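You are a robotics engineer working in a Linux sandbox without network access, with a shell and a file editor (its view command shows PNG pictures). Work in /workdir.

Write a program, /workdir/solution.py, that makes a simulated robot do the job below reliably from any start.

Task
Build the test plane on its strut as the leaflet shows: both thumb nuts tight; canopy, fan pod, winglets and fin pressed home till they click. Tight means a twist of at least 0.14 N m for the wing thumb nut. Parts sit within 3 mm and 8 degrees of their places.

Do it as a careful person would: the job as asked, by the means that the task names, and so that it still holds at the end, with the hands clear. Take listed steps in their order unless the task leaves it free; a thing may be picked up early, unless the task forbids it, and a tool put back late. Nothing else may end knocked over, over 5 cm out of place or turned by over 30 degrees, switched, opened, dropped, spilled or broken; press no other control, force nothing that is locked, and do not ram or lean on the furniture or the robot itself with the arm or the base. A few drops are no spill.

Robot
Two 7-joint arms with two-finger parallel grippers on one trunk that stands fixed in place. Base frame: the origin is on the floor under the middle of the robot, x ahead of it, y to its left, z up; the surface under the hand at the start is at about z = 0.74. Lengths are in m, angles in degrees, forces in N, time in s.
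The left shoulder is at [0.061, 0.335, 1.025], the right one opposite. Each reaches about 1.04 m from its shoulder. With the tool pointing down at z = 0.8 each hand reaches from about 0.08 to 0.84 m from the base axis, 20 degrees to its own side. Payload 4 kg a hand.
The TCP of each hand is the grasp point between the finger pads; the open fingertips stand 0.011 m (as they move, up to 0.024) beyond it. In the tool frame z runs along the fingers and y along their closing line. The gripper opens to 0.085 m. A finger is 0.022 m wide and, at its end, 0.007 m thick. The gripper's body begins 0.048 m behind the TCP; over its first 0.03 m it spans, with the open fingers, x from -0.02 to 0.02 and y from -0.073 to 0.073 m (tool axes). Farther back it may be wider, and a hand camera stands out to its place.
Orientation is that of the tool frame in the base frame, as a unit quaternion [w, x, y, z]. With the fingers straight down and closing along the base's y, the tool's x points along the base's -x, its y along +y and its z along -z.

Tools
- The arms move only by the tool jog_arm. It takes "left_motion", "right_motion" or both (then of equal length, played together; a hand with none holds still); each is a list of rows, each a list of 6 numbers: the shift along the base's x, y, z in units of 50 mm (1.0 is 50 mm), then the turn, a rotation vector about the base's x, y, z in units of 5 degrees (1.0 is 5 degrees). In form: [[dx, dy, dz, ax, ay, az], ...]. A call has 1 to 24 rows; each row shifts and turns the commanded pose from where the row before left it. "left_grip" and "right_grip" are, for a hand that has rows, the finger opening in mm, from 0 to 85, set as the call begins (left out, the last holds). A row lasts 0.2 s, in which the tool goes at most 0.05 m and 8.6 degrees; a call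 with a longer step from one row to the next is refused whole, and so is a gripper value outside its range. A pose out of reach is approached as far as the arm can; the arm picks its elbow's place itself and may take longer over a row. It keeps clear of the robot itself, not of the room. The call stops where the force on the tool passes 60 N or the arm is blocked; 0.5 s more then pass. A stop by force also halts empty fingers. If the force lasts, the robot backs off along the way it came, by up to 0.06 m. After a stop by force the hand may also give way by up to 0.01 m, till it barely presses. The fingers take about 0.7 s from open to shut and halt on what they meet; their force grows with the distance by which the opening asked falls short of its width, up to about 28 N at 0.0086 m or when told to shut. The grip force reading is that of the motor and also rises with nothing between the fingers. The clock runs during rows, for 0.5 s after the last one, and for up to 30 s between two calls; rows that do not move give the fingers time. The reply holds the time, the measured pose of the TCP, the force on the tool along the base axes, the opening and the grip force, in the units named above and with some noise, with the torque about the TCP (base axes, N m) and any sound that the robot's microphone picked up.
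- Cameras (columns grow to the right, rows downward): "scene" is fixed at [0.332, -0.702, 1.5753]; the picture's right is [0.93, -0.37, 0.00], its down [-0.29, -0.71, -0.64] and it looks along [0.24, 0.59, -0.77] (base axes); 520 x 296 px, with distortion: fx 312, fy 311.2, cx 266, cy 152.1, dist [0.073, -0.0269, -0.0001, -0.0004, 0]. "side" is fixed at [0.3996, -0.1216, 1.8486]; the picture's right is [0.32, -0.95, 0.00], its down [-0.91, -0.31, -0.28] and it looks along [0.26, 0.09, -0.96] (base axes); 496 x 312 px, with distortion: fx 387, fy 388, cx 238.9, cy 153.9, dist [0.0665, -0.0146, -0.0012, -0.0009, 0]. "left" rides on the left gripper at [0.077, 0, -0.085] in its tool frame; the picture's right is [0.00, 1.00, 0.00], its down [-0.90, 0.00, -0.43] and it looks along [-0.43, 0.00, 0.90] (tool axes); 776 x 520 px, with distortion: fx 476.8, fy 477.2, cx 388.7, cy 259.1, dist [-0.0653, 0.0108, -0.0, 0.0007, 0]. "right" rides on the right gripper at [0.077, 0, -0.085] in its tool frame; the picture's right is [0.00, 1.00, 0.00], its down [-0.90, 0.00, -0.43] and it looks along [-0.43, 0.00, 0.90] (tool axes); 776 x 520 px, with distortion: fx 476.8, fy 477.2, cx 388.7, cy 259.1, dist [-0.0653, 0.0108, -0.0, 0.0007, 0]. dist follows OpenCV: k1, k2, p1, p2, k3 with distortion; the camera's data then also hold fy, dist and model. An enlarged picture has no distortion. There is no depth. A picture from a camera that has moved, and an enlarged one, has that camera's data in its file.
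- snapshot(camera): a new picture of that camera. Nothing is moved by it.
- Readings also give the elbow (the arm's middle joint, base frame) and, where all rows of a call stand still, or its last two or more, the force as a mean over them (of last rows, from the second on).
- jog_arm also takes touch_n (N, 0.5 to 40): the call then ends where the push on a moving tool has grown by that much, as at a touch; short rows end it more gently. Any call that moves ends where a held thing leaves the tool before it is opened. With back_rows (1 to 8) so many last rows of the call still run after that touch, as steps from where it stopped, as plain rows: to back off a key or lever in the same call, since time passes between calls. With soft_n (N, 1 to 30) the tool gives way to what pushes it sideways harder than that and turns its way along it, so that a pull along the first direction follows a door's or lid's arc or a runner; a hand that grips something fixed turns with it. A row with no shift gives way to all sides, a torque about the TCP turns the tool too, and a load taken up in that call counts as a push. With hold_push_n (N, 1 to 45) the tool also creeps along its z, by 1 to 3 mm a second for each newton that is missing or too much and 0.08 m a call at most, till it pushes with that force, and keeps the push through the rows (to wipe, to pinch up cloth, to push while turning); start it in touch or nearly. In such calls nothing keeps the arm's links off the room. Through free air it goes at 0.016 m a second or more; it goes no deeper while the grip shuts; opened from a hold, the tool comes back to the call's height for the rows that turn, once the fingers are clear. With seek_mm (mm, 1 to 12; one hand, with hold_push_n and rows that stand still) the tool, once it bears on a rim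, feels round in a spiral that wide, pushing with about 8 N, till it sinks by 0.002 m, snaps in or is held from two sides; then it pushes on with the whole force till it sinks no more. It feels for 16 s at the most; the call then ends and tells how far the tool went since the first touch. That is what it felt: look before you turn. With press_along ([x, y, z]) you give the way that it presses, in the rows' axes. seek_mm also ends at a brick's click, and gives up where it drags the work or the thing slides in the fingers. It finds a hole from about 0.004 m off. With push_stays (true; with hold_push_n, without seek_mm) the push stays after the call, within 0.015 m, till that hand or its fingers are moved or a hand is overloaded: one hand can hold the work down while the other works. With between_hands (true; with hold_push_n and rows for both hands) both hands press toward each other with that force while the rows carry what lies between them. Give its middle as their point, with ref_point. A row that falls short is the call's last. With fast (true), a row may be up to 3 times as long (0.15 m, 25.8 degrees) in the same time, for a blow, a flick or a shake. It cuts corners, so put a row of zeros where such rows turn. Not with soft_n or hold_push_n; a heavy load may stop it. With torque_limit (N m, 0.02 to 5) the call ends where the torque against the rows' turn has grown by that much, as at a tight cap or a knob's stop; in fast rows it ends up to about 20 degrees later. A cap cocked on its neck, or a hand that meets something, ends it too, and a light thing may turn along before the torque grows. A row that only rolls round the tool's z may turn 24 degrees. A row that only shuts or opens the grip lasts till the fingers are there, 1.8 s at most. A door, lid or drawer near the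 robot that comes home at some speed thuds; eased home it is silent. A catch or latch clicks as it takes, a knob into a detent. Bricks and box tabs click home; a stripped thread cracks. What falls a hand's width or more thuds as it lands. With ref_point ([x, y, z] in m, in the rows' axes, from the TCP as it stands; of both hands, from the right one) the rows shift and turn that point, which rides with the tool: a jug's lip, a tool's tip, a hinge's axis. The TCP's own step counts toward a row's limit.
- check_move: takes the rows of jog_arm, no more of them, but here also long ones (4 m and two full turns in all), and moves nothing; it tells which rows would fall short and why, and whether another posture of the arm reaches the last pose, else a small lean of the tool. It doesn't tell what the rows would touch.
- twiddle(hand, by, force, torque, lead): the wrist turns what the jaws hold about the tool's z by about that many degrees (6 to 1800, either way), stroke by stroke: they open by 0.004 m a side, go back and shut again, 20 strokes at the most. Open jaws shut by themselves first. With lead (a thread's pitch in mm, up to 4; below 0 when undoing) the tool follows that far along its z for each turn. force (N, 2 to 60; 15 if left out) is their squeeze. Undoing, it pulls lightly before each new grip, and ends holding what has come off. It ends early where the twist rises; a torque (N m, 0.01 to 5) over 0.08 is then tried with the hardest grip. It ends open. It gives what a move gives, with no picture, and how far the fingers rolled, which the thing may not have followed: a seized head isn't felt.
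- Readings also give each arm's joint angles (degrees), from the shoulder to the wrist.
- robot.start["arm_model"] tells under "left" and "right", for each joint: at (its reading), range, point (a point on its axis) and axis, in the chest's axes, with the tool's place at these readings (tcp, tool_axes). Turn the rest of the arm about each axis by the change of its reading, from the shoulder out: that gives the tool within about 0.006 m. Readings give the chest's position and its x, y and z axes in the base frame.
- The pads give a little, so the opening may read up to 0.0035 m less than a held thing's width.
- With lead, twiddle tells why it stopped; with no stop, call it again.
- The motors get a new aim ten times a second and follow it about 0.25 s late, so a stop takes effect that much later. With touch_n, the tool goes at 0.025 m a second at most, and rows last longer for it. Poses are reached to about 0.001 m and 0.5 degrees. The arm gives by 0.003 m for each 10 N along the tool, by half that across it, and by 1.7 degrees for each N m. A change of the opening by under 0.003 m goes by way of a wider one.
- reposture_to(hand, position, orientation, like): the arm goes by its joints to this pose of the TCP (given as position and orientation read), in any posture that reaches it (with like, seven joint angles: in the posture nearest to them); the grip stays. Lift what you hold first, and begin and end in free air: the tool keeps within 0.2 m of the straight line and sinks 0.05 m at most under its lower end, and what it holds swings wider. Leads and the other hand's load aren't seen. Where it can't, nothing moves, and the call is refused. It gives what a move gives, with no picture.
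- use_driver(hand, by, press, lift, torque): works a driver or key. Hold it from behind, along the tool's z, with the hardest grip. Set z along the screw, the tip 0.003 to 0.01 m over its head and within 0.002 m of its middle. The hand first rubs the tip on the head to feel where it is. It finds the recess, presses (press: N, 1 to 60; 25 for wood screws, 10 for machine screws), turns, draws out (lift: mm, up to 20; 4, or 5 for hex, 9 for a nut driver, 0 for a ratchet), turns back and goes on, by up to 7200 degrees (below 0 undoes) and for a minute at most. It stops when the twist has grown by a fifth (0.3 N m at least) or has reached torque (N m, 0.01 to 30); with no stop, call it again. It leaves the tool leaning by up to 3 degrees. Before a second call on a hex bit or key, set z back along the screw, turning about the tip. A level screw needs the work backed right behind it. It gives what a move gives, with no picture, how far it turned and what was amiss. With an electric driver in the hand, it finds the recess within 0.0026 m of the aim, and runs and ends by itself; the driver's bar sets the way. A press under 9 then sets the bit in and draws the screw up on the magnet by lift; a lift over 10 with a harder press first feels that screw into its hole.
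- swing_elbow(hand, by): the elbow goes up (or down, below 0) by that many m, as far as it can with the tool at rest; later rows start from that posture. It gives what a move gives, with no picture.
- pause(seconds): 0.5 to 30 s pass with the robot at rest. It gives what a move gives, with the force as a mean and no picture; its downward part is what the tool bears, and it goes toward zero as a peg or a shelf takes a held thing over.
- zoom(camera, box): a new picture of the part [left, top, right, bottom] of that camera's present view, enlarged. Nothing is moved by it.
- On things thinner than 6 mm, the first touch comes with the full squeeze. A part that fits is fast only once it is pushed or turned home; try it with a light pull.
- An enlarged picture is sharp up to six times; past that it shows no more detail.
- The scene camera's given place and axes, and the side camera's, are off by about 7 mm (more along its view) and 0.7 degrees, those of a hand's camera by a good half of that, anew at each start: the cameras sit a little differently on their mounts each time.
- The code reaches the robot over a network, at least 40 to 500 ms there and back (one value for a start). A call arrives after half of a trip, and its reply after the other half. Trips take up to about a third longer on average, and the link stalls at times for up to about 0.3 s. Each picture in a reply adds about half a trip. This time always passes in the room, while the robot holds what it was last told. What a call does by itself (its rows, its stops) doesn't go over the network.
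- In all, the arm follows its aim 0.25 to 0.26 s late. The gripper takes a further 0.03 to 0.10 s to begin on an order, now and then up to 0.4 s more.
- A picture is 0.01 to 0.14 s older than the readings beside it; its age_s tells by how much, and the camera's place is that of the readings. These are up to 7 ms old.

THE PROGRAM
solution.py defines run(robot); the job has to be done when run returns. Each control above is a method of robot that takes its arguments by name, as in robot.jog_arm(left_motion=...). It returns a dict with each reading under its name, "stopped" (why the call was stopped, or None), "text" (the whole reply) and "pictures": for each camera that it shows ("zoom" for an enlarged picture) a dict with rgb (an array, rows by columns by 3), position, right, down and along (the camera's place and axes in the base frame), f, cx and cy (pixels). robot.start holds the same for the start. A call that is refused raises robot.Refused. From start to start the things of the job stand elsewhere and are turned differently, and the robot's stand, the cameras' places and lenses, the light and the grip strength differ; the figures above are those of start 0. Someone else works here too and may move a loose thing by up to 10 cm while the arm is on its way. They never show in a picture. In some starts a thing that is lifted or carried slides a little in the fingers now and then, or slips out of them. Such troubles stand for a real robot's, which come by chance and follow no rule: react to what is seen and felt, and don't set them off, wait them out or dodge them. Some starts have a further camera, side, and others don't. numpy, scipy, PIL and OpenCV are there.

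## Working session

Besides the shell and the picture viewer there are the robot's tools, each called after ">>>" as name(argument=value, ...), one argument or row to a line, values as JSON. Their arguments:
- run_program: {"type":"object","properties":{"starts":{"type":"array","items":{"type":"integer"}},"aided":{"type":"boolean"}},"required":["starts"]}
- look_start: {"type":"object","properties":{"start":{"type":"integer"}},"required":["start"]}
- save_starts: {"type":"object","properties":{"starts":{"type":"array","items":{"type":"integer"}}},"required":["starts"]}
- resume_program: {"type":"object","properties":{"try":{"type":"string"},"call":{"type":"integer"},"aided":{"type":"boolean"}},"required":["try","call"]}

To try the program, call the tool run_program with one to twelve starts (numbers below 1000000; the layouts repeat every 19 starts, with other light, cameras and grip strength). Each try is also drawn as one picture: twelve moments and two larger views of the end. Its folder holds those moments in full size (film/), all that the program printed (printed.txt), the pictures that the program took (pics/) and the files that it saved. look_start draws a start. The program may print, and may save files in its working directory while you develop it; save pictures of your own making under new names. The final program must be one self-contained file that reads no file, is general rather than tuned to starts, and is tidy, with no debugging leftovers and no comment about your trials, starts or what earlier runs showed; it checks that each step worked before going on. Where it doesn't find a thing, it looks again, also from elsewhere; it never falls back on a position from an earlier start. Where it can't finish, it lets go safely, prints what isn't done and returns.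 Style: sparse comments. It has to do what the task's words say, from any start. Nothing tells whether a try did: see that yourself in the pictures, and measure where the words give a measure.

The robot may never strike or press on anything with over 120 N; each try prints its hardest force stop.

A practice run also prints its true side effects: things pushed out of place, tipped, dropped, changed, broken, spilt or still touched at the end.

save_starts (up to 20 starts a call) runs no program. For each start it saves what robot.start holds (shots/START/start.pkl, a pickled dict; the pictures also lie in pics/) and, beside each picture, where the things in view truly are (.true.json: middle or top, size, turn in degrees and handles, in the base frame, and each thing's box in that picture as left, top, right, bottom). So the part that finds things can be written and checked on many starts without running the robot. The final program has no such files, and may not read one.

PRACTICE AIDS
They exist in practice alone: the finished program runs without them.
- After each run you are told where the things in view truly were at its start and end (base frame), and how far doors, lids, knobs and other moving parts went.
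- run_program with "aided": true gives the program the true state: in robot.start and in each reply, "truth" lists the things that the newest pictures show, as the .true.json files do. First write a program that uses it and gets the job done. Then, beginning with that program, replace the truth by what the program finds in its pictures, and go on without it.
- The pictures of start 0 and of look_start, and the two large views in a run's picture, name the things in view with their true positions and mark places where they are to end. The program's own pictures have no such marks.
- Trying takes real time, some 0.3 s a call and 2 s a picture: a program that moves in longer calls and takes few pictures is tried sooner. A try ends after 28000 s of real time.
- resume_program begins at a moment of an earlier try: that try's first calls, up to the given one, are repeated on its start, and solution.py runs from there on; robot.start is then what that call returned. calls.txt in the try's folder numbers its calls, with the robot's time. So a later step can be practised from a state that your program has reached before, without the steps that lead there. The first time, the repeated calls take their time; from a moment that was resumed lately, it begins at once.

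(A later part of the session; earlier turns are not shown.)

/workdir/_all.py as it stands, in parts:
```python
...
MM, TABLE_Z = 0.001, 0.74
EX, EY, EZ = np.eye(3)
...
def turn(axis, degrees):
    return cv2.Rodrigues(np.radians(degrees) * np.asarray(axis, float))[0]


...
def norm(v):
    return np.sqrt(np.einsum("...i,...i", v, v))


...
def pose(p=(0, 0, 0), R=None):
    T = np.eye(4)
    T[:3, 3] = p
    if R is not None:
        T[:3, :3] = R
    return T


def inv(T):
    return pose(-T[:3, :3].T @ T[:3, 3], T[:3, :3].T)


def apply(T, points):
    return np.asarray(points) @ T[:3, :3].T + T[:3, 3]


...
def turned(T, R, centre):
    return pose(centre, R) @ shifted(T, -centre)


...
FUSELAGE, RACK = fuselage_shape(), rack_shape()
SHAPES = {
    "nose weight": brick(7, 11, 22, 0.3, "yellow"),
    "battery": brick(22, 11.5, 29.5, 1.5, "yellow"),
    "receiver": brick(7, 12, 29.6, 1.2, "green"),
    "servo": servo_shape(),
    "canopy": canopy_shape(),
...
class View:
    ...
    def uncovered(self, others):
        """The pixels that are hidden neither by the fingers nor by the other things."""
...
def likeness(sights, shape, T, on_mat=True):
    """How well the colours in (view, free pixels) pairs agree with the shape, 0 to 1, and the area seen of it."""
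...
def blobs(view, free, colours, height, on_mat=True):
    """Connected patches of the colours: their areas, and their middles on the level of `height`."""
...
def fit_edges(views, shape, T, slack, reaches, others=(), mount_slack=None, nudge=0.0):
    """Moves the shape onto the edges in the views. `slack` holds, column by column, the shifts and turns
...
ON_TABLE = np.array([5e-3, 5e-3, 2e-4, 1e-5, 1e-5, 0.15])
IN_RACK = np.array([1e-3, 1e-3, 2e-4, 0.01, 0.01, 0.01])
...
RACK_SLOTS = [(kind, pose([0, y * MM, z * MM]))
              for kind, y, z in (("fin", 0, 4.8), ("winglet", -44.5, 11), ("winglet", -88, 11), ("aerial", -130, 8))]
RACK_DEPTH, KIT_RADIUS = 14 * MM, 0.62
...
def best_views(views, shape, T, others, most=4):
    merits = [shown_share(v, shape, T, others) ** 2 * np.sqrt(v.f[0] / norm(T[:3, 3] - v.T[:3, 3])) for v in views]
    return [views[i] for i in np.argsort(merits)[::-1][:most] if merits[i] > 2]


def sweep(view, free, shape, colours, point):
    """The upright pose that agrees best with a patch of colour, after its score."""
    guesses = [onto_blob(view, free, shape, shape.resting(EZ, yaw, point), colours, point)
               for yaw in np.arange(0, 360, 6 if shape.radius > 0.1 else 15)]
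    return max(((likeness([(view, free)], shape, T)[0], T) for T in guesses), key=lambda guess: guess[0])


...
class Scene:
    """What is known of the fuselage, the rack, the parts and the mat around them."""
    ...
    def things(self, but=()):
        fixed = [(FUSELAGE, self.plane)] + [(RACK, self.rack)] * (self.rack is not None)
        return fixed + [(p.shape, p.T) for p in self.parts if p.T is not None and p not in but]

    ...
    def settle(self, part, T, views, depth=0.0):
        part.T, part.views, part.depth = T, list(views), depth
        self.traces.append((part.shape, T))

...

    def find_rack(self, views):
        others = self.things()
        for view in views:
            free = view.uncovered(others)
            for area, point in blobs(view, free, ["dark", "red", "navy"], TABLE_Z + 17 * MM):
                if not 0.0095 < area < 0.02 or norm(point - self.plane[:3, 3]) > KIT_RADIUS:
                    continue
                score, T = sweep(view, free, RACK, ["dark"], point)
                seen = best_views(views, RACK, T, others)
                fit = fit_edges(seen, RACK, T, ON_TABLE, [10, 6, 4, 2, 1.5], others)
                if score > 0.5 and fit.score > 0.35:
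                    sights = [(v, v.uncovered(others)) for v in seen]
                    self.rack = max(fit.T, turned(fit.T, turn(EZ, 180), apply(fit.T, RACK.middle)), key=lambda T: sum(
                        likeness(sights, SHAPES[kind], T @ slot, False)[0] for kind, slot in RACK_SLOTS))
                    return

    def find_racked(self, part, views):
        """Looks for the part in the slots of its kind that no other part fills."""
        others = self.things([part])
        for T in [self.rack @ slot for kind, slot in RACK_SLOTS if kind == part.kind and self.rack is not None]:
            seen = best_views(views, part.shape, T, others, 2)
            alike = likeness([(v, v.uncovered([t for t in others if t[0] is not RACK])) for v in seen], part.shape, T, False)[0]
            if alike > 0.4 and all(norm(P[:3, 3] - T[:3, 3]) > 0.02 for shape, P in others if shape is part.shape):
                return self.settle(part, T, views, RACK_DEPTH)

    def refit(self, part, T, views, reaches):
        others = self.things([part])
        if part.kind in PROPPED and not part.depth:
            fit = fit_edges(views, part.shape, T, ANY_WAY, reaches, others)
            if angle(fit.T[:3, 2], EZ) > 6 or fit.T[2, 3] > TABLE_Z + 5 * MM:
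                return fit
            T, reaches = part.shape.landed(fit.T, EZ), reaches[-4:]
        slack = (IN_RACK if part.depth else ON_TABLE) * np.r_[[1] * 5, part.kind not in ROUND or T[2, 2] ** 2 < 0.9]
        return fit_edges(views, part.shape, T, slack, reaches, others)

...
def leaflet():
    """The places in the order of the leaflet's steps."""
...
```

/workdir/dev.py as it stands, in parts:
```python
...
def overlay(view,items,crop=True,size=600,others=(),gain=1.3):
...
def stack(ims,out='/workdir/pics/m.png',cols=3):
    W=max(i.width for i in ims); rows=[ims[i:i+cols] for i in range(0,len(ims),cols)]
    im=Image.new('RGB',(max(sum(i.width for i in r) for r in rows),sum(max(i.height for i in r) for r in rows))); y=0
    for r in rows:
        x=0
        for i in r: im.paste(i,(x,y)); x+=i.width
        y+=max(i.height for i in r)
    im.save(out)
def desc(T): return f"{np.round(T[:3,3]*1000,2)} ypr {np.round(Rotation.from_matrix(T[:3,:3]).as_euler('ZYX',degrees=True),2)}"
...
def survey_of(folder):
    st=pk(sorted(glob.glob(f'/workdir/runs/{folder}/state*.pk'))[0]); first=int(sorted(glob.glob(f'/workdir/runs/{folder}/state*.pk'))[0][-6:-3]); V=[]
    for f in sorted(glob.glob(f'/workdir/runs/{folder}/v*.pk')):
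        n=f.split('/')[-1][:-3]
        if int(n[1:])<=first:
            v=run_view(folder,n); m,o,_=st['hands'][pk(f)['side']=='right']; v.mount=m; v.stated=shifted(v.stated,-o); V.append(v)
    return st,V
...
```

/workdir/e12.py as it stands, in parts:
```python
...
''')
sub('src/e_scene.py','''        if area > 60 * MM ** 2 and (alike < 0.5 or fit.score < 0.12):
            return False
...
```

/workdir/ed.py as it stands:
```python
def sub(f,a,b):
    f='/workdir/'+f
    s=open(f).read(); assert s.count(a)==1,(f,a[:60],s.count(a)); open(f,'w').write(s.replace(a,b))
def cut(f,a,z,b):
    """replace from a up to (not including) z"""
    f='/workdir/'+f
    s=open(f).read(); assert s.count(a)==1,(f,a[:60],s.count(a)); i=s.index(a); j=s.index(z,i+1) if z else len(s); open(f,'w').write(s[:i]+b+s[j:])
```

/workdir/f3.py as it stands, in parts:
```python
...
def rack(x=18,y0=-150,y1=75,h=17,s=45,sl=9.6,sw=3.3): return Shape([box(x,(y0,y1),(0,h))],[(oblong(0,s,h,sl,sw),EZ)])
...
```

```bash
cd /workdir && cat dbg.py party.py mk.sh ed.py dev.py bench.py allplan.sh sim_plan.py; ls runs | tail -30; ls
```

```text
# ======== development only
import pickle, os, time, glob, sys, traceback
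from PIL import Image
def desc(T): return f"{np.round(T[:3,3]*1000,1)} {np.round(Rotation.from_matrix(T[:3,:3]).as_euler('ZYX',degrees=True),1)}"
np.set_printoptions(suppress=True,linewidth=200)
FAILS=collections.Counter(); MOST_FAILS=3; LOG=None; TRUTH=[None]; NC=[0]; NP=[0]; TT=[0]
def log(*a): print(*a,file=LOG,flush=True)
class Wrap:
    def __init__(s,r): s.r=r; s.start=r.start; s.Refused=r.Refused
    def __getattr__(s,n):
        f=getattr(s.r,n)
        def g(**k):
            try: r=f(**k)
            except s.Refused as e: log('!! REFUSED',n,k if n!='jog_arm' else '',e); raise
            NC[0]+=1
            if n in('snapshot','zoom'): TRUTH[0]=r.get('truth'); return r
            side=k.get('hand') or ('left' if 'left_motion' in k else 'right'); TT[0]=r['t']
            ex=[l for l in r['text'].split('\n') if not l.startswith(('left_','right_','chest','t:','left j','right j'))]
            ex=[l.replace('the commanded pose is now the measured one','').replace("the commanded pose now lies on the row's line, as far along as the tool got",'').replace('the force on the tool changed by as much as was asked','TOUCH') for l in ex]
            o={a:(len(b) if 'motion' in a else np.round(b,2).tolist() if a!='hand' else '') for a,b in k.items() if a not in('like','orientation','position','hand')}
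            w,x,y,z=r[side+'_orientation']; R=Rotation.from_quat([x,y,z,w]).as_matrix()
            log(f"#{NC[0]} t{r['t']:.0f} {n[:4]} {side[0]}",' '.join(f"{a.split('_')[-1] if a.startswith(side) else a}={b}" for a,b in o.items()),'->',np.round(np.array(r[side+'_position'])*1000,1),f"tilt{angle(R[:,2],-EZ):.0f}",'F',r[side+'_ft_force'],f"w{r[side+'_grip_width']*1000:.1f}",'J',np.round(r[side+'_joint angles'])[[2,6]],*ex)
            return r
        return g
_picture=Hand.picture
def picture(self,target=None,radius=0.0):
    v=_picture(self,target,radius); NP[0]+=1; v.name=f'v{NC[0]:03d}'
    Image.fromarray(v.rgb).save(v.name+'.jpg',quality=93)
    pickle.dump(dict(position=v.stated[:3,3],right=v.stated[:3,0],down=v.stated[:3,1],along=v.stated[:3,2],f=v.f[0],fy=v.f[1],cx=v.c[0],cy=v.c[1],dist=v.dist,mount=v.mount.copy(),tool=self.at,opening=self.opening,side=self.side,truth=TRUTH[0]),open(v.name+'.pk','wb'))
    log(f'#{NC[0]} picture',v.name,'zoom' if target is not None else 'wide'); return v
Hand.picture=picture
_fit=fit_edges; FITS=[]
def kind_of(shape): return next((k for k,s in SHAPES.items() if s is shape),'fuselage' if shape is FUSELAGE else 'rack' if shape is RACK else 'joined')
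def fit_edges(views,shape,T,*a,**k):
    f=_fit(views,shape,T,*a,**k); who=[sys._getframe(i).f_code.co_name for i in (1,2,3)]
    if who[0]=='<genexpr>' and who[1]=='in_hand' or who[0]=='rated': return f
    if 'recognise' not in who and 'find_rack' not in who:
        d=inv(T)@f.T
        log('   fit',who[who[0]=='refit'],kind_of(shape),f'score {f.score:.2f} n{f.count}','moved',np.round(d[:3,3]*1000,1),np.round(rotvec(d[:3,:3]),1))
        FITS.append((views[0].name,kind_of(shape),T,f.T,who[who[0]=='refit'])); pickle.dump(FITS,open('fits.pk','wb'))
    return f
_like=likeness
def likeness(*a,**k):
    r=_like(*a,**k)
    if sys._getframe(1).f_code.co_name in('check','in_place','find_racked'): log('   alike',round(r[0],2),round(r[1]/MM**2))
    return r
_rec=Scene.recognise
def recognise(self,part,views,*a,**k):
    t=time.process_time(); r=_rec(self,part,views,*a,**k); log('  recognise',part.kind,len(views),a,k,part.T is not None and desc(part.T),f'{time.process_time()-t:.1f}s'); return r
Scene.recognise=recognise
_sg=Scene.sightings
def sightings(self,part,views):
    r=_sg(self,part,views); log('  sightings',part.kind,[v.name for v in views],[np.round(p*1000).tolist() for p in r[:4]],'true',truth_of(part.kind,part.last_seen if part.last_seen is not None else EZ)); return r
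Scene.sightings=sightings
_gu=Scene.guesses
def guesses(self,part,point,views):
    t=time.process_time(); r=_gu(self,part,point,views); log('  guesses',np.round(point*1000),[round(float(s),2) for s,_ in r[:14:3]],f'{time.process_time()-t:.1f}s'); return r
Scene.guesses=guesses
_id=Scene.identify
def identify(self,part,gs,views):
    t=time.process_time(); _id(self,part,gs,views); t=time.process_time()-t; ok=part.T is not None; T=part.T if ok else gs[0]
    pickle.dump(dict(kind=part.kind,index=self.parts.index(part),guesses=gs,views=[v.name for v in views],T=part.T,things=[(kind_of(s),P) for s,P in self.things([part])]),open(f'ident{NC[0]:03d}.pk','wb'))
    f=_fit(views,part.shape,T,np.full(6,1e-6),[0.7],self.things([part])); c=apply(T,part.shape.middle)
    log('== FOUND' if ok else '!! NOT IDENTIFIED',part.kind,np.round(c*1000,1),'up',np.round(T[2,:3],2),f'tilt {angle(T[:3,2],EZ):.0f} score {f.score:.2f} alike {_like(self.sights(part,views,c[2]),part.shape,T,False)[0]:.2f} {t:.1f}s','true',truth_of(part.kind,c))
Scene.identify=identify
_ft=Builder.find_top
def find_top(self,part):
    _ft(self,part); log('== TOP',part.studied,np.round(part.T[2,:3],2),truth_of(part.kind,part.centre))
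Builder.find_top=find_top
_fin=Builder.finish
def finish(self,part,place,*a,**k):
    r=_fin(self,part,place,*a,**k); log('== DONE' if r else '!! NOT DONE',part.kind); return r
Builder.finish=finish
_pr=Builder.press
def press(self,point): log('== PRESS'); return _pr(self,point)
Builder.press=press
_shift=Builder.shift
def shift(self,part,place,move):
    t=lambda w:f"{angle(w.poses[0][:3,2],-EZ):.0f}"
    log('== MOVE',part.kind,move.hand.side,'relay' if move.offset is None else 'mount',f'w{move.grasp.width:.0f} sq{move.grasp.square} tilt {t(move.pick[0])}/{t(move.put[0])} cost {move.cost:.1f} from',desc(part.T),'to',desc(move.goal))
    try: return _shift(self,part,place,move)
    except Trouble as e: log('!! TROUBLE',e); raise
Builder.shift=shift
_ver=Builder.sits
def sits(self,part,place,*a,**k):
    r=_ver(self,part,place,*a,**k)
    log('== SITS' if r else '!! NOT SITS',part.kind,part.T is not None and desc(inv(self.scene.seat(place))@part.T),truth_of(part.kind,self.scene.seat(place)[:3,3])); return r
Builder.sits=sits
TRUE_NAMES={'battery':'flight battery','servo':'tail servo','wing':'main wing','fin':'tail fin','thumb nut':'wing thumb nut'}
def truth_of(kind,near):
    ts=[t for t in TRUTH[0] or [] if t['name']==TRUE_NAMES.get(kind,kind)]
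    if not ts: return None
    t=min(ts,key=lambda t:norm(np.array(t['centre'])-near)); return t['centre'],t['yaw'],t['tilt']
_inh=Builder.in_hand
def in_hand(self,hand,part,hold,view):
    h,slid=_inh(self,hand,part,hold,view); d=h@inv(hold); c=apply(hold,part.shape.middle)
    t=truth_of(part.kind,apply(hand.at,c)); e=t and (np.round((apply(inv(hand.at),np.array(t[0])-hand.offset)-c)*1000,1).tolist(),t[2],round(angle((hand.at@hold)[:3,2],EZ)))
    log('   hold',part.kind,'!! SLID' if slid else '',np.round((apply(d,c)-c)*1000,1),np.round(rotvec(d[:3,:3]),1),'true',e)
    if slid: FITS.append((view.name,part.kind,hand.at@hold,hand.at@h,'slid'))
    return h,slid
Builder.in_hand=in_hand
def save(b):
    sc=b.scene; ix=lambda p:sc.parts.index(p)
    pickle.dump(dict(plane=sc.plane,rack=sc.rack,floor=(sc.floor.bare,sc.floor.top.astype(np.float16)),parts=[{k:v for k,v in p.__dict__.items() if k not in('shape','views')} for p in sc.parts],filled={sc.places.index(pl):ix(p) for pl,p in sc.filled.items()},tight=[sc.places.index(p) for p in b.tight],hands=[(h.mount,h.offset,h.aim) for h in b.hands],traces=[(kind_of(s),T) for s,T in sc.traces]),open(f'state{NC[0]:03d}.pk','wb'))
    log('-- state',NC[0])
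_step=Builder.step
def step(self,place):
    if STOP_AT and place.kind==STOP_AT: raise SystemExit
    save(self)
    try: return _step(self,place)
    except Trouble as e:
        log('!! step',e); FAILS[place]+=1+2*('not to be found' in str(e))
        if FAILS[place]>=MOST_FAILS: give_up(self,place)
        raise
Builder.step=step
def give_up(b,place): raise SystemExit
_tighten=Builder.tighten
def tighten(self,place):
    save(self); log('== TIGHTEN')
    try: return _tighten(self,place)
    except Trouble as e:
        log('!! tighten',e); FAILS[place]+=1
        if FAILS[place]>=MOST_FAILS: raise SystemExit
        raise
Builder.tighten=tighten
def restore(b,path):
    d=pickle.load(open(path,'rb')); sc=b.scene=Scene(d['plane'],leaflet()); sc.rack=d['rack']
    sc.floor=Floor([],[]); sc.floor.bare=d['floor'][0]; sc.floor.top=np.where(d['floor'][1]<0.745,TABLE_Z,d['floor'][1].astype(float))
    for p,x in zip(sc.parts,d['parts']): p.__dict__.update(x)
    sc.filled={sc.places[i]:sc.parts[j] for i,j in d['filled'].items()}; b.tight={sc.places[i] for i in d['tight']}
    sc.traces=[(SHAPES[k],T) for k,T in d['traces']]
    for h,(m,o,a) in zip(b.hands,d['hands']): h.mount[:]=m; h.offset=o; h.take(h.reply); h.aim=h.at
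    b.planner=Planner(sc,b.hands); b.map_floor=lambda:None
_run=run; _init=Hand.__init__
def run(robot):
    global LOG
    LOG=open('log.txt','w'); robot=Wrap(robot)
    if RESUME:
        folder,call=RESUME; NC[0]=call
        st=pickle.load(open(f"/workdir/shots/{int(folder.split('start')[1])%19}/start.pkl",'rb'))
        Hand.__init__=lambda s,r,side,start:_init(s,r,side,st)
        Builder.survey=lambda b:restore(b,f'/workdir/runs/{folder}/state{call:03d}.pk')
    try: _run(robot)
    except SystemExit: print('stopped on purpose')
    except Exception: log(traceback.format_exc()); print(traceback.format_exc()[-600:])
    print('sim time',TT[0],'calls',NC[0],'pictures',NP[0],'cpu',round(time.process_time()))
import random
MOST_FAILS=4; DROPPED=set(); CUR=[None]; SKIP={'wing','tailplane'}
_sh2=Builder.shift
def shift(self,part,place,move):
    CUR[0]=part if move.offset is not None or part.kind==place.kind else None
    return _sh2(self,part,place,move)
Builder.shift=shift
_carry=Builder.carry
def carry(self,hand,width,way_in,way_out=()):
    p=CUR[0]
    if p is not None and p not in DROPPED and p.kind not in SKIP and not p.fell and len(way_out):
        DROPPED.add(p); start,end=hand.overhead(way_out[-1]),hand.overhead(way_in[0]); route=hand.crossing(start,end)
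        k=int(random.Random(int(hand.at[0,3]*1e4)).random()*max(len(route)-3,1))
        hand.follow([(T,15*MM) for T in way_out]+[(start,35*MM)]+[(T,48*MM) for T in route[:k]],rest=0)
        hand.follow([(T,48*MM) for T in route[k:k+3]],grip=width+8,rest=0)
        log('== DROP',p.kind,desc(hand.at)); raise Dropped('party')
    return _carry(self,hand,width,way_in,way_out)
Builder.carry=carry
def give_up(b,place):
    log('!! GIVE UP',place.kind)
    if place.kind in SKIP: raise SystemExit
    p=[p for p in b.scene.parts if p.kind==place.kind and not p.mounted]; p=([q for q in p if q.fell] or p)[0]
    if p.T is None: p.T=pose([2,2,0])
    b.scene.fill(place,p); b.tight.add(place)
Builder.tighten=lambda b,place:b.tight.add(place)
#!/bin/bash
# mk.sh [RESUME expr] [STOP_AT expr] [extra files]
cd /workdir; r=${1:-None}; s=${2:-None}; shift; shift; (cat src/*.py dbg.py; echo "RESUME=$r; STOP_AT=$s"; cat /dev/null "$@") > solution.py; python3 -c "import solution"; python3 -m pyflakes solution.py 2>/dev/null | head; date
def sub(f,a,b):
    f='/workdir/'+f
    s=open(f).read(); assert s.count(a)==1,(f,a[:60],s.count(a)); open(f,'w').write(s.replace(a,b))
def cut(f,a,z,b):
    """replace from a up to (not including) z"""
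    f='/workdir/'+f
    s=open(f).read(); assert s.count(a)==1,(f,a[:60],s.count(a)); i=s.index(a); j=s.index(z,i+1) if z else len(s); open(f,'w').write(s[:i]+b+s[j:])
import os; os.environ['OMP_NUM_THREADS']=os.environ['OPENBLAS_NUM_THREADS']='1'
import glob,pickle,sys,time
from PIL import Image, ImageDraw
def load(upto='z'):
    g={}
    src=''.join(open(f).read() for f in sorted(glob.glob('/workdir/src/*.py')) if f.split('/')[-1][0]<=upto)
    (not os.path.exists('/workdir/_all.py') or open('/workdir/_all.py').read()!=src) and open('/workdir/_all.py','w').write(src)
load()
from _all import *
def pk(f): return pickle.load(open(f,'rb'))
def overlay(view,items,crop=True,size=600,others=(),gain=1.3):
    pts=[]
    for shape,T in items:
        s=shape.seen_edges(apply(inv(T),view.T[:3,3])); X=apply(T,shape.at[s]); X=X[~view.hidden(X,others)]
        pts.append(view.project(X))
    pts=np.vstack(pts)
    if crop and len(pts): lo=np.maximum(pts.min(0)-12,0).astype(int); hi=np.minimum(pts.max(0)+12,view.size).astype(int)
    else: lo=np.zeros(2,int); hi=view.size
    sc=size/max(hi-lo)
    im=Image.fromarray(np.clip(view.rgb[lo[1]:hi[1],lo[0]:hi[0]]*float(gain),0,255).astype(np.uint8)).resize(tuple(((hi-lo)*sc).astype(int)),Image.BICUBIC)
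    d=ImageDraw.Draw(im)
    for p in (pts-lo+0.5)*sc-0.5: d.rectangle([p[0]-0.5,p[1]-0.5,p[0]+0.5,p[1]+0.5],fill=(255,0,255))
    return im
def stack(ims,out='/workdir/pics/m.png',cols=3):
    W=max(i.width for i in ims); rows=[ims[i:i+cols] for i in range(0,len(ims),cols)]
    im=Image.new('RGB',(max(sum(i.width for i in r) for r in rows),sum(max(i.height for i in r) for r in rows))); y=0
    for r in rows:
        x=0
        for i in r: im.paste(i,(x,y)); x+=i.width
        y+=max(i.height for i in r)
    im.save(out)
def desc(T): return f"{np.round(T[:3,3]*1000,2)} ypr {np.round(Rotation.from_matrix(T[:3,:3]).as_euler('ZYX',degrees=True),2)}"
def rect(view,T,ra,rb,res=0.1,grid=5,gain=1.3):
    """picture rectified on the xy plane of pose T (mm)"""
    A=np.arange(ra[0],ra[1],res); B=np.arange(rb[1],rb[0],-res)
    X=np.stack(np.broadcast_arrays(A[None,:],B[:,None],0.),-1)*MM
    uv=view.project(apply(T,X)).astype(np.float32)
    im=Image.fromarray(np.clip(cv2.remap(view.rgb,uv[...,0],uv[...,1],cv2.INTER_CUBIC)*gain,0,255).astype(np.uint8))
    d=ImageDraw.Draw(im)
    for g in np.arange(np.ceil(ra[0]/grid),ra[1]/grid)*grid:
        x=(g-ra[0])/res; d.text((x-3,0),f'{g:.0f}',fill=(255,255,0))
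        for h in np.arange(np.ceil(rb[0]/grid),rb[1]/grid)*grid:
            y=(rb[1]-h)/res; d.line([x-2,y,x+2,y],fill=(255,0,255)); d.line([x,y-2,x,y+2],fill=(255,0,255))
    for h in np.arange(np.ceil(rb[0]/grid),rb[1]/grid)*grid: d.text((0,(rb[1]-h)/res-5),f'{h:.0f}',fill=(255,255,0))
    return im
def fit_dims(build,P,groups,reach=1.0,free=None,prior=1.5):
    """one Gauss-Newton step on the dimensions P; groups: (views,T)"""
    from scipy.spatial import cKDTree
    shape=build(**P); keys=[k for k in P if free is None or k in free]
    D=[]
    for k in keys:
        s2=build(**{**P,k:P[k]+0.02})
        key=lambda s:np.c_[s.at*1000,3*np.abs(s.along),2*(s.n1+s.n2)]
        j=cKDTree(key(s2)).query(key(shape))[1]
        d=(s2.at[j]-shape.at); d-=s2.along[j]*(d*s2.along[j]).sum(1)[:,None]; d/=0.02
        d[norm(d)>3*MM]=0; D.append(d)
    rows=[]; n=len(keys); ng=len(groups)
    for gi,(views,T,slack) in enumerate(groups):
        for v in views:
            e=find_edges(v,shape,T,reach*MM)
            if e is None: continue
            J=np.stack([((v.project(e["at"]+1e-4*a)-e["pixels"])*e["normal"]).sum(1) for a in np.eye(3)],1)/1e-4/e['scale']
            A=np.zeros((len(J),n+6*ng))
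            A[:,:n]=np.stack([((d[e['seen']]@T[:3,:3].T)*J).sum(1) for d in D],1)*prior
            A[:,n+6*gi:n+6*gi+6]=np.c_[J,np.cross(e['at']-T[:3,3],J)]*slack
            rows.append(np.c_[A,e['offset']/e['scale'],e['strength']])
    rows=np.vstack(rows); A,r,s=rows[:,:-2],rows[:,-2],rows[:,-1]; step=np.zeros(A.shape[1])
    for width in np.array([.8,.5,.35,.3,.3])*reach*MM:
        w=s/(1+((r-A@step)/width)**2)**2/(0.5*MM)**2
        step=np.linalg.solve(A.T@(A*w[:,None])+np.eye(len(step)),A.T@(w*r))
    return {**P,**{k:round(float(P[k]+prior*step[i]),2) for i,k in enumerate(keys)}}
def fingers(pic):
    R=Rotation.from_quat(np.roll(pic['quat'],-1)).as_matrix()
    return [(FING,pose(pic['tcp'],R))]
FING=Shape([box(15,(39,60),(-60,14)),box(15,(-60,-39),(-60,14))])
import json
NAMES={'nose weight':'nose weight','flight battery':'battery','receiver':'receiver','tail servo':'servo','main wing':'wing','tailplane':'tailplane','aerial':'aerial','canopy':'canopy','fan pod':'fan pod','tail fin':'fin','wing thumb nut':'thumb nut','winglet':'winglet'}
def load_views(folder,pat='*'):
    mounts={'left':np.eye(4),'right':np.eye(4)}; V={}
    for f in sorted(glob.glob(f'{folder}/{pat}.pkl')):
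        n=f.split('/')[-1][:-4]
        if not n.startswith(('left','right')): continue
        d=pk(f); v=View(d,mounts[n.split('_')[0]]); v.tool=d['tool']; v.blockers=[(gripper(round(d['opening']),False),d['tool'])]; V[n]=v
    return V
def true_things(s):
    best=[]
    for f in glob.glob(f'/workdir/shots/{s%19}/pics/*.true.json'):
        t=json.load(open(f))['things']
        if len(t)>len(best): best=t
    out=[]
    for t in best:
        if t['name'] in NAMES:
            n=NAMES[t['name']]; R=turn(EZ,t['yaw']+180); out.append((n,pose(np.array(t['centre'])-R@SHAPES[n].middle,R),t['tilt']))
    fin=[t for t in best if 'fin' in t['name']][0]['centre']
    return out,pose([fin[0]+0.04,fin[1]+0.278,0.82],turn(EZ,90))
def run_view(folder,name):
    d=pk(f'/workdir/runs/{folder}/{name}.pk'); d['rgb']=np.array(Image.open(f'/workdir/runs/{folder}/{name}.jpg'))
    v=View(d,d['mount']); v.blockers=[(gripper(round(d['opening']),False),d['tool'])]; v.tool=d['tool']; v.name=name; return v
def run_fits(folder,name): return [f for f in pk(f'/workdir/runs/{folder}/fits.pk') if f[0]==name]
def shape_of(k): return FUSELAGE if k in('joined','fuselage') else RACK if k=='rack' else SHAPES[k]
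def survey_of(folder):
    st=pk(sorted(glob.glob(f'/workdir/runs/{folder}/state*.pk'))[0]); first=int(sorted(glob.glob(f'/workdir/runs/{folder}/state*.pk'))[0][-6:-3]); V=[]
    for f in sorted(glob.glob(f'/workdir/runs/{folder}/v*.pk')):
        n=f.split('/')[-1][:-3]
        if int(n[1:])<=first:
            v=run_view(folder,n); m,o,_=st['hands'][pk(f)['side']=='right']; v.mount=m; v.stated=shifted(v.stated,-o); V.append(v)
    return st,V
def scene_of(st):
    sc=Scene(st['plane'],leaflet()); sc.rack=st['rack']
    sc.floor=Floor([],[]); sc.floor.bare=st['floor'][0]; sc.floor.top=np.where(st['floor'][1]<0.745,TABLE_Z,st['floor'][1].astype(float))
    for p,x in zip(sc.parts,st['parts']): p.__dict__.update(x)
    sc.filled={sc.places[i]:sc.parts[j] for i,j in st['filled'].items()}; return sc
from dev import *
TN={'battery':'flight battery','servo':'tail servo','wing':'main wing','fin':'tail fin','thumb nut':'wing thumb nut'}
def cases(pat='025_*'):
    for f in sorted(glob.glob(f'runs/{pat}/ident*.pk'),key=lambda f:(f.split('/')[1],int(f.split('ident')[1][:-3]))):
        folder=f.split('/')[1]; n=int(f.split('ident')[1][:-3]); d=pk(f)
        ts=[t for v in d['views'] for t in pk(f'runs/{folder}/{v}.pk')['truth'] or [] if t['name']==TN.get(d['kind'],d['kind'])]
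        c=apply(d['guesses'][0],SHAPES[d['kind']].middle)
        t=min(ts,key=lambda t:norm(np.array(t['centre'])-c)) if ts else None
        d['true']=t if t and norm(np.array(t['centre'])-c)<0.04 else None
        yield folder,n,d
def setup(folder,n,d):
    states=sorted(int(s.split('state')[1][:-3]) for s in glob.glob(f'runs/{folder}/state*.pk')); s=max(x for x in states if x<n)
    sc=scene_of(pk(f'runs/{folder}/state{s:03d}.pk')); part=sc.parts[d['index']]; part.T=None
    things=[(shape_of(k),T) for k,T in d['things']]; sc.things=lambda but=():things
    names=sorted(int(p.split('/v')[-1][:-3]) for p in glob.glob(f'runs/{folder}/v*.pk')); first=int(d['views'][0][1:])
    wide=[v for v in (run_view(folder,f'v{k:03d}') for k in names if s<k<first and k>first-60) if v.dist.any()][-4:]
    return sc,part,wide,[run_view(folder,v) for v in d['views']]
def verdict(part,T,t):
    if T is None: return 'none' if t is None else 'MISSED'
    if t is None: return 'FALSE'
    e=norm((apply(T,part.shape.middle)-t['centre'])[:2])*1000; a=angle(T[:3,2],EZ); da=min(abs(angle((T@w)[:3,2],EZ)-t['tilt']) for w in twins(part.kind))
    return f"{'ok' if e<2.6 and da<6 else 'WRONG'} e{e:.1f} da{da:.0f}"
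if __name__=='__main__':
    for folder,n,d in cases():
        part=Part(d['kind']); print(folder[-2:],n,d['kind'],d['true'] and (d['true']['centre'],d['true']['tilt']),verdict(part,d['T'],d['true']))
python3 -c "import dev"
timeout 560 python3 sim_plan.py 0,1,2,3,4,5,6,7,8 > /tmp/a.txt 2>&1 &
timeout 560 python3 sim_plan.py 9,10,11,12,13,14,15,16,17,18 > /tmp/b.txt 2>&1; wait; cat /tmp/a.txt /tmp/b.txt
from dev import *
class FakeRobot:
    def __init__(s,start): s.start=start
def fake_floor(F):
    fl=Floor([],[]); P=apply(inv(F),fl.points)/MM; x,y=P[...,0],P[...,1]
    mat=(np.abs(y)<405)&(x<580)&(x>-900)
    taken=~mat|((np.abs(x)<205)&(y<-200))
    for cx,cy,a,b in((268,87,24,7),(268,-87,24,7),(359,41,17,5),(359,-41,17,5)): taken|=(np.abs(x-cx)<a)&(np.abs(y-cy)<b)
    taken|=(x<-645)&(np.abs(y)<120)
    fl.bare=~taken&(fl.points[...,0]>0.3); fl.raise_over(taken); return fl
def world(s):
    parts,F=true_things(s); st=pk(f'shots/{s}/start.pkl'); robot=FakeRobot(st)
    hands=[Hand(robot,side,st) for side in('left','right')]
    sc=Scene(F,leaflet()); sc.floor=fake_floor(F); sc.rack=F@pose([-0.276,0.04,-0.08])
    for p,(_,slot) in zip(sc.parts[-4:],RACK_SLOTS): p.T=sc.rack@slot; p.depth=RACK_DEPTH
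    if s==5: parts.append(('thumb nut',pose([0.718,0.188,0.74]),0))
    for n,T,tl in parts:
        p=[p for p in sc.parts if p.kind==n and p.T is None]
        if not p: continue
        if tl>0:
            T=turned(T,turn(T[:3,1],tl*{(2,'tailplane'):-1}.get((s,n),1)),apply(T,p[0].shape.middle)); T=shifted(T,EZ*max(0,0.74-apply(T,p[0].shape.corners)[:,2].min()))
        else: T=shifted(T,EZ*((0.74 if T[2,3]<0.748 else 0.754)-T[2,3]))
        p[0].T=T
    return sc,hands
def tell(m,part): 
    t=lambda w:f"{angle(w.poses[0][:3,2],-EZ):.0f}"
    return f"{m.hand.side[0]}{'' if m.offset is not None else '>relay'} w{m.grasp.width:.0f} {t(m.pick[0])}/{t(m.put[0])}"+(f" roll{angle(m.offset[:3,2],EZ):.0f}" if m.offset is not None and m.offset[2,2]<0.9999 else '')+f" c{m.cost:.1f}"+('*' if len(m.pick[1].poses)>2 else '')
def play(sc,hands):
    pl=Planner(sc,hands); out=[]
    for place in sc.places:
        for k in range(6):
            c=pl.choose(place)
            if not c: out.append(place.kind.upper()+' FAIL'); break
            p,m=c
            if m.cost>1.5 or m.offset is None: out.append(p.kind+' '+tell(m,p)+('' if m.grasp.square else ' skew'))
            p.T=m.landing
            if m.offset is not None: break
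        if not c or m.offset is None: p=[p for p in sc.parts if p.kind==place.kind and not p.mounted][0]
        p.T=sc.seat(place); p.mounted=True; sc.filled[place]=p
    return ' | '.join(out)
if __name__=='__main__':
  for s in map(int,sys.argv[1].split(',')) if len(sys.argv)>1 else range(19):
    t0=time.time(); out=play(*world(s)); print(s,f'{time.time()-t0:.0f}s',out,flush=True)
006_start0
007_start0
008_start7
009_start7
010_start7
011_start7
012_start7
013_start7
014_start7
015_start7
016_start7
017_start7
018_start12
018_start2
018_start5
018_start8
019_start3
020_start3
021_start3
022_start0
022_start16
022_start2
022_start7
023_start3
024_start19
024_start21
024_start26
024_start29
025_start22
025_start28
_all.py
allplan.sh
bench.py
colours.pkl
dbg.py
dbg_plan.py
dev.py
e10.py
e11.py
e12.py
e13.py
e4.py
e5.py
e6.py
e7.py
e8.py
e9.py
ed.py
exp_lib.py
exp_lib2.py
f1.pkl
f1.py
f2.pkl
f2.py
f3.py
f4.py
f5.py
g1.py
g2.py
g3.py
h1.py
h2.py
h3.py
h4.py
h5.py
h6.py
h7.py
k1.py
k2.py
k3.py
l1.py
l2.py
lay.py
mk.sh
mont.py
old
party.py
pics
q1.py
q2.py
q3.py
runs
shots
show.py
sim_plan.py
sim_rec.py
solution.py
src
start0
t5.py
tab.py
v1.py
v2.py
```

```bash
cd /workdir && cp -r src old/src_025 && bash allplan.sh 2>&1 | cut -c1-260
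```

```text
0 11s servo r>relay w12 30/30 c1.2 | fan pod r>relay w50 0/0 c1.3 skew | tailplane r w40 15/15 c1.6 | winglet r w22 27/27 c1.8
1 10s receiver r>relay w23 0/0 c1.5 skew | tailplane l w40 20/20 c1.7 | fan pod r>relay w30 0/0 c0.0 | thumb nut r>relay w20 15/15 c0.5 | winglet r w22 27/27 c1.8
2 8s canopy l>relay w38 14/14 c1.9 skew | thumb nut l>relay w20 15/15 c0.5
3 9s thumb nut l>relay w20 0/0 c0.0 | winglet r w22 24/24 c1.7
4 11s receiver r w24 35/35 c1.9 | servo r>relay w32 10/10 c1.5 | tailplane l>relay w40 0/0 c0.6 | thumb nut r>relay w20 0/0 c0.0 | fan pod r>relay w30 0/0 c0.1 | winglet r w22 24/24 c1.6
5 5s nose weight r>relay w22 10/10 c1.0* | battery r>relay w44 10/10 c0.8 | receiver r>relay w14 5/5 c0.6 | winglet r w22 30/30 c2.0
6 5s tailplane l>relay w40 0/0 c0.6 | winglet r w22 27/27 c1.8
7 15s servo r>relay w12 40/40 c1.9* | tailplane l>relay w40 10/10 c0.3 | thumb nut r>relay w20 0/0 c0.0 | winglet r w22 25/25 c1.8
8 4s nose weight r>relay w24 30/30 c2.3 skew | tailplane l>relay w40 23/0 c1.6 | winglet l w4 30/30 c1.7
9 5s nose weight r>relay w22 0/0 c0.2
10 15s winglet l w4 30/30 c1.7
11 6s fan pod r>relay w30 10/10 c0.3 | winglet l w4 30/30 c1.7
12 3s battery r w23 30/30 c1.5 | winglet r w22 30/30 c2.0
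13 11s thumb nut r>relay w20 0/0 c0.0 | winglet r w22 24/24 c1.6
14 9s battery r>relay w44 15/15 c2.2* | receiver r>relay w14 0/0 c0.4 | winglet r w22 24/24 c1.7
15 8s servo r>relay w32 15/15 c1.7 | thumb nut r>relay w20 0/0 c0.4 | winglet r w22 27/27 c1.8 | fan pod r>relay w41 15/15 c0.8
16 15s servo r>relay w11 14/14 c4.3 skew | fan pod r>relay w35 10/10 c1.3 skew | winglet r w22 27/27 c1.8
17 3s winglet r w22 27/27 c1.8
18 7s thumb nut l>relay w20 0/0 c0.0 | winglet l w4 30/30 c1.7
```

```bash
cd /workdir && python3 - <<'E'
from ed import *
cut('src/e_scene.py','    def find_rack(self, views):','    def refit(self','''    def find_rack(self, views):
        others = self.things()
        for view in views:
            free = view.uncovered(others)
            for area, point in blobs(view, free, ["dark", "red", "navy"], TABLE_Z + 17 * MM):
                if not 0.0095 < area < 0.02 or norm(point - self.plane[:3, 3]) > KIT_RADIUS:
                    continue
                score, T = sweep(view, free, RACK, ["dark"], point)
                if score < 0.5:
                    continue
                seen = best_views(views, RACK, T, others)
                T = fit_edges(seen, RACK, T, ON_TABLE, [10, 6, 4], others).T
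                fits = [fit_edges(seen, RACK, start @ pose(EY * along * MM), ON_TABLE, [5, 3, 2, 1.5], others)
                        for start in (T, turned(T, turn(EZ, 180), apply(T, RACK.middle))) for along in range(-24, 25, 8)]
                sights = [(v, v.uncovered(others)) for v in seen]
                fit = max(fits, key=lambda fit: 2 * fit.score + sum(
                    likeness(sights, SHAPES[kind], fit.T @ slot, False)[0] for kind, slot in RACK_SLOTS if kind != "aerial"))
                if fit.score > 0.35:
                    self.rack = fit.T
                    return

    def find_racked(self, part, views):
        """Looks for the part in the slots of its kind that no other part fills."""
        others = self.things([part])
        for T in [self.rack @ slot for kind, slot in RACK_SLOTS if kind == part.kind and self.rack is not None]:
            seen = best_views(views, part.shape, T, others, 4)
            fit = fit_edges(seen, part.shape, T, IN_RACK, [2, 1.5, 1], others)
            alike = likeness(self.sights(part, seen, T[2, 3] + RACK_DEPTH), part.shape, fit.T, False)[0]
            if alike > 0.45 and all(norm(P[:3, 3] - T[:3, 3]) > 0.02 for shape, P in others if shape is part.shape):
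                return self.settle(part, T, views, RACK_DEPTH)

''')
E
cat > r1.py <<'E'
from dev import *
import _all
for folder in sorted(os.listdir('runs')):
    if folder[:3]<'018' or not glob.glob(f'runs/{folder}/state0[0-4]*.pk'): continue
    try: st,V=survey_of(folder)
    except Exception as e: print(folder,e); continue
    if len(V)<8: continue
    sc=Scene(st['plane'],leaflet()); t=time.time(); sc.find_rack(V)
    if sc.rack is None: print(folder,'NONE'); continue
    out=[]
    for p in sc.parts[::-1][:4]:
        L=[]; old=_all.likeness
        def lk(*a,**k):
            r=old(*a,**k); L.append(f'{r[0]:.2f}/{r[1]/MM**2:.0f}'); return r
        _all.likeness=lk; sc.find_racked(p,V); _all.likeness=old; out.append((p.kind,p.T is not None,L))
    print(folder,desc(inv(sc.plane)@sc.rack),f'{time.time()-t:.1f}s',out)
E
python3 r1.py
```

```text
019_start3 [-275.16   40.03  -79.03] ypr [-0.11 -0.    0.  ] 2.5s [('aerial', False, ['0.39/421']), ('winglet', True, ['0.91/1928']), ('winglet', True, ['0.00/0', '0.93/1945']), ('fin', False, ['0.32/548'])]
020_start3 [-275.17   39.87  -79.08] ypr [-0.12 -0.   -0.  ] 2.2s [('aerial', False, ['0.39/402']), ('winglet', True, ['0.90/1972']), ('winglet', True, ['0.00/0', '0.94/1977']), ('fin', False, ['0.34/688'])]
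022_start0 [-275.2    40.35  -78.45] ypr [-0.08 -0.    0.  ] 1.8s [('aerial', False, ['0.33/444']), ('winglet', True, ['0.93/1979']), ('winglet', True, ['0.00/0', '0.92/1750']), ('fin', False, ['0.32/688'])]
022_start16 [-275.45   40.45  -79.39] ypr [-0.04 -0.   -0.  ] 1.5s [('aerial', False, ['0.34/426']), ('winglet', True, ['0.93/1971']), ('winglet', True, ['0.00/0', '0.91/1782']), ('fin', False, ['0.30/684'])]
022_start2 [-274.81   40.57  -78.94] ypr [-0.09  0.    0.  ] 1.6s [('aerial', False, ['0.00/0']), ('winglet', True, ['0.93/1312']), ('winglet', True, ['0.00/0', '0.95/1366']), ('fin', False, ['0.31/735'])]
022_start7 [-274.95   40.19  -79.03] ypr [0.03 0.   0.  ] 2.2s [('aerial', False, ['0.42/774']), ('winglet', True, ['0.93/1976']), ('winglet', True, ['0.00/0', '0.92/1737']), ('fin', False, ['0.36/763'])]
024_start19 [-275.06   39.65  -79.75] ypr [ 0.08 -0.   -0.  ] 2.0s [('aerial', False, ['0.39/439']), ('winglet', True, ['0.91/1941']), ('winglet', True, ['0.00/0', '0.92/1713']), ('fin', False, ['0.42/694'])]
024_start21 [-275.16   39.57  -79.38] ypr [0.12 0.   0.  ] 1.5s [('aerial', False, ['0.00/0']), ('winglet', True, ['0.92/1345']), ('winglet', True, ['0.00/0', '0.94/1465']), ('fin', False, ['0.29/684'])]
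024_start26 [-275.19   39.92  -78.76] ypr [ 0.01 -0.    0.  ] 1.9s [('aerial', False, ['0.36/519']), ('winglet', True, ['0.93/1966']), ('winglet', True, ['0.00/0', '0.92/1740']), ('fin', False, ['0.34/761'])]
024_start29 [-275.61   40.09  -79.45] ypr [ 0. -0.  0.] 2.0s [('aerial', False, ['0.44/280']), ('winglet', True, ['0.90/1972']), ('winglet', True, ['0.00/0', '0.92/1987']), ('fin', False, ['0.38/804'])]
025_start22 [-275.18   39.99  -79.14] ypr [-0.08 -0.    0.  ] 2.1s [('aerial', False, ['0.32/418']), ('winglet', True, ['0.89/1933']), ('winglet', True, ['0.00/0', '0.93/1945']), ('fin', False, ['0.35/774'])]
025_start28 [-275.55   39.87  -79.86] ypr [ 0.12 -0.    0.  ] 1.7s [('aerial', True, ['0.48/135']), ('winglet', True, ['0.88/1988']), ('winglet', True, ['0.00/0', '0.91/2021']), ('fin', False, ['0.00/0'])]
```

```bash
cd /workdir && cat > r2.py <<'E'
from dev import *
ims=[]
PAL=np.array([[60,140,140],[255,255,255],[0,0,0],[200,170,110],[0,0,200],[0,200,0],[255,0,0],[255,140,0],[255,255,0]],np.uint8)
for folder in ['024_start19','025_start28','024_start21']:
    st,V=survey_of(folder); sc=Scene(st['plane'],leaflet()); sc.find_rack(V)
    T=sc.rack@RACK_SLOTS[0][1]
    for v in best_views(V,SHAPES['fin'],T,sc.things(),4)[:3]:
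        items=[(RACK,sc.rack)]+[(SHAPES[k],sc.rack@s) for k,s in RACK_SLOTS]
        ims.append(overlay(v,items,size=330)); rgb=v.rgb; v.rgb=PAL[v.colours]; ims.append(overlay(v,items,size=330,gain=1)); v.rgb=rgb
stack(ims,cols=6)
E
python3 r2.py
```

```text
(no output)
```

View /workdir/pics/m.png

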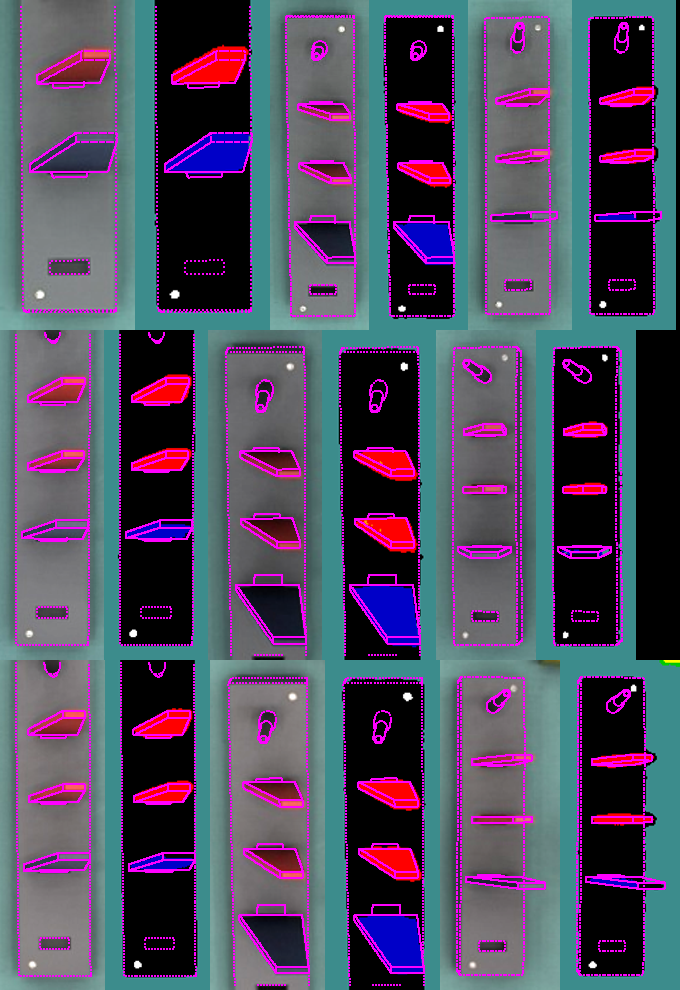

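```bash
cd /workdir && cat > r1.py <<'E'
from dev import *
import _all
for folder in sorted(os.listdir('runs')):
    if folder[:3]<'018' or not glob.glob(f'runs/{folder}/state0[0-4]*.pk'): continue
    try: st,V=survey_of(folder)
    except Exception as e: print(folder,e); continue
    if len(V)<8: continue
    sc=Scene(st['plane'],leaflet()); t=time.time(); sc.find_rack(V); others=sc.things(); out=[]
    for kind,slot in RACK_SLOTS:
        r=[]
        for y in (slot[1,3],0.0503):
            T=sc.rack@pose([0,y,slot[2,3]]); sh=SHAPES[kind]
            seen=best_views(V,sh,T,others,4)
            f=fit_edges(seen,sh,T,IN_RACK,[2,1.5,1],others); r.append(f'{f.score:.2f}/{likeness([(v,v.uncovered([t for t in others if t[0] is not RACK])) for v in seen],sh,f.T,False)[0]:.2f}')
        out.append(kind+' '+' '.join(r))
    print(folder,*out,sep=' | ')
E
python3 r1.py
```

```text
019_start3 | fin 0.55/0.75 0.17/0.37 | winglet 0.47/0.91 0.21/0.00 | winglet 0.45/0.93 0.21/0.00 | aerial 0.50/0.76 0.20/0.93
020_start3 | fin 0.55/0.73 0.21/0.37 | winglet 0.48/0.90 0.26/0.00 | winglet 0.50/0.94 0.26/0.00 | aerial 0.54/0.77 0.20/0.93
022_start0 | fin 0.58/0.74 0.09/0.31 | winglet 0.56/0.93 0.10/0.00 | winglet 0.46/0.92 0.10/0.00 | aerial 0.50/0.73 0.10/0.82
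022_start16 | fin 0.55/0.74 0.11/0.32 | winglet 0.50/0.93 0.11/0.00 | winglet 0.49/0.91 0.11/0.00 | aerial 0.58/0.74 0.11/0.84
022_start2 | fin 0.64/0.72 0.12/0.28 | winglet 0.47/0.93 0.15/0.00 | winglet 0.49/0.95 0.15/0.00 | aerial 0.52/0.94 0.15/0.63
022_start7 | fin 0.53/0.76 0.07/0.25 | winglet 0.52/0.93 0.09/0.00 | winglet 0.49/0.92 0.09/0.00 | aerial 0.62/0.69 0.09/0.84
024_start19 | fin 0.56/0.76 0.10/0.32 | winglet 0.46/0.91 0.14/0.00 | winglet 0.49/0.92 0.14/0.00 | aerial 0.55/0.76 0.12/0.84
024_start21 | fin 0.62/0.71 0.14/0.29 | winglet 0.51/0.92 0.17/0.00 | winglet 0.55/0.94 0.17/0.00 | aerial 0.60/0.95 0.15/0.70
024_start26 | fin 0.50/0.75 0.09/0.30 | winglet 0.49/0.93 0.16/0.00 | winglet 0.44/0.92 0.16/0.00 | aerial 0.49/0.70 0.21/0.87
024_start29 | fin 0.54/0.71 0.24/0.39 | winglet 0.43/0.90 0.28/0.00 | winglet 0.39/0.92 0.28/0.00 | aerial 0.54/0.81 0.22/0.93
025_start22 | fin 0.54/0.73 0.16/0.37 | winglet 0.48/0.89 0.27/0.00 | winglet 0.46/0.93 0.27/0.00 | aerial 0.49/0.73 0.21/0.93
025_start28 | fin 0.54/0.82 0.21/0.39 | winglet 0.49/0.88 0.27/0.00 | winglet 0.46/0.91 0.27/0.00 | aerial 0.56/0.86 0.22/0.94
```

```bash
cd /workdir && python3 - <<'E'
from ed import *
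cut('src/e_scene.py','            seen = best_views(views, part.shape, T, others, 4)','                return self.settle(part, T, views, RACK_DEPTH)','''            seen = best_views(views, part.shape, T, others)
            fit = fit_edges(seen, part.shape, T, IN_RACK, [2, 1.5, 1], others)
            alike = likeness([(v, v.uncovered([t for t in others if t[0] is not RACK])) for v in seen], part.shape, T, False)[0]
            vacant = all(norm(P[:3, 3] - T[:3, 3]) > 0.02 for shape, P in others if shape is part.shape)
            if alike > 0.55 and fit.score > 0.32 and vacant:
''')
sub('dbg.py','''_run=run;''','''import builtins
def print(*a,**k):
    if a and a[0]=='Trying again:': return
    builtins.print(*a,**k)
_run=run;''')
E
grep -n '==\|!!\|-- state' runs/024_start19/log.txt | tail -12 | cut -c1-200; ./mk.sh "('024_start19',395)" None
```

```text
627:== SITS winglet [-0.5 -0.2  0.7] [-0.  -0.1 -0.5] ([0.533, -0.013, 0.843], -90.0, 0)
628:-- state 395
629:== MOVE winglet right mount roll9 w4 sqTrue tilt 60/61 cost 5.0 from [ 679.9 -284.7  751.3] [90. -0. -0.] to [816.   -9.8 824.8] [90.1 -0.4 -8.9]
644:   hold winglet !! SLID [-6.9 -1.7  4.3] [-0.1 -1.9 -0. ] true ([-1.2, -0.2, -0.5], 9, 9)
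666:== SITS winglet [-0.2 -0.1  0.4] [0.3 0.8 0.2] ([0.815, -0.012, 0.844], -90.0, 0)
667:!! TROUBLE the winglet is not home
668:!! step the winglet is not home
669:-- state 420
670:!! step no way to take the winglet
671:-- state 420
682:== SITS winglet [0.  0.2 0. ] [-0.   0.  -0.3] ([0.815, -0.012, 0.844], -90.0, 0)
683:!! step no way to take the winglet
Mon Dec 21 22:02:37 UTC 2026
```

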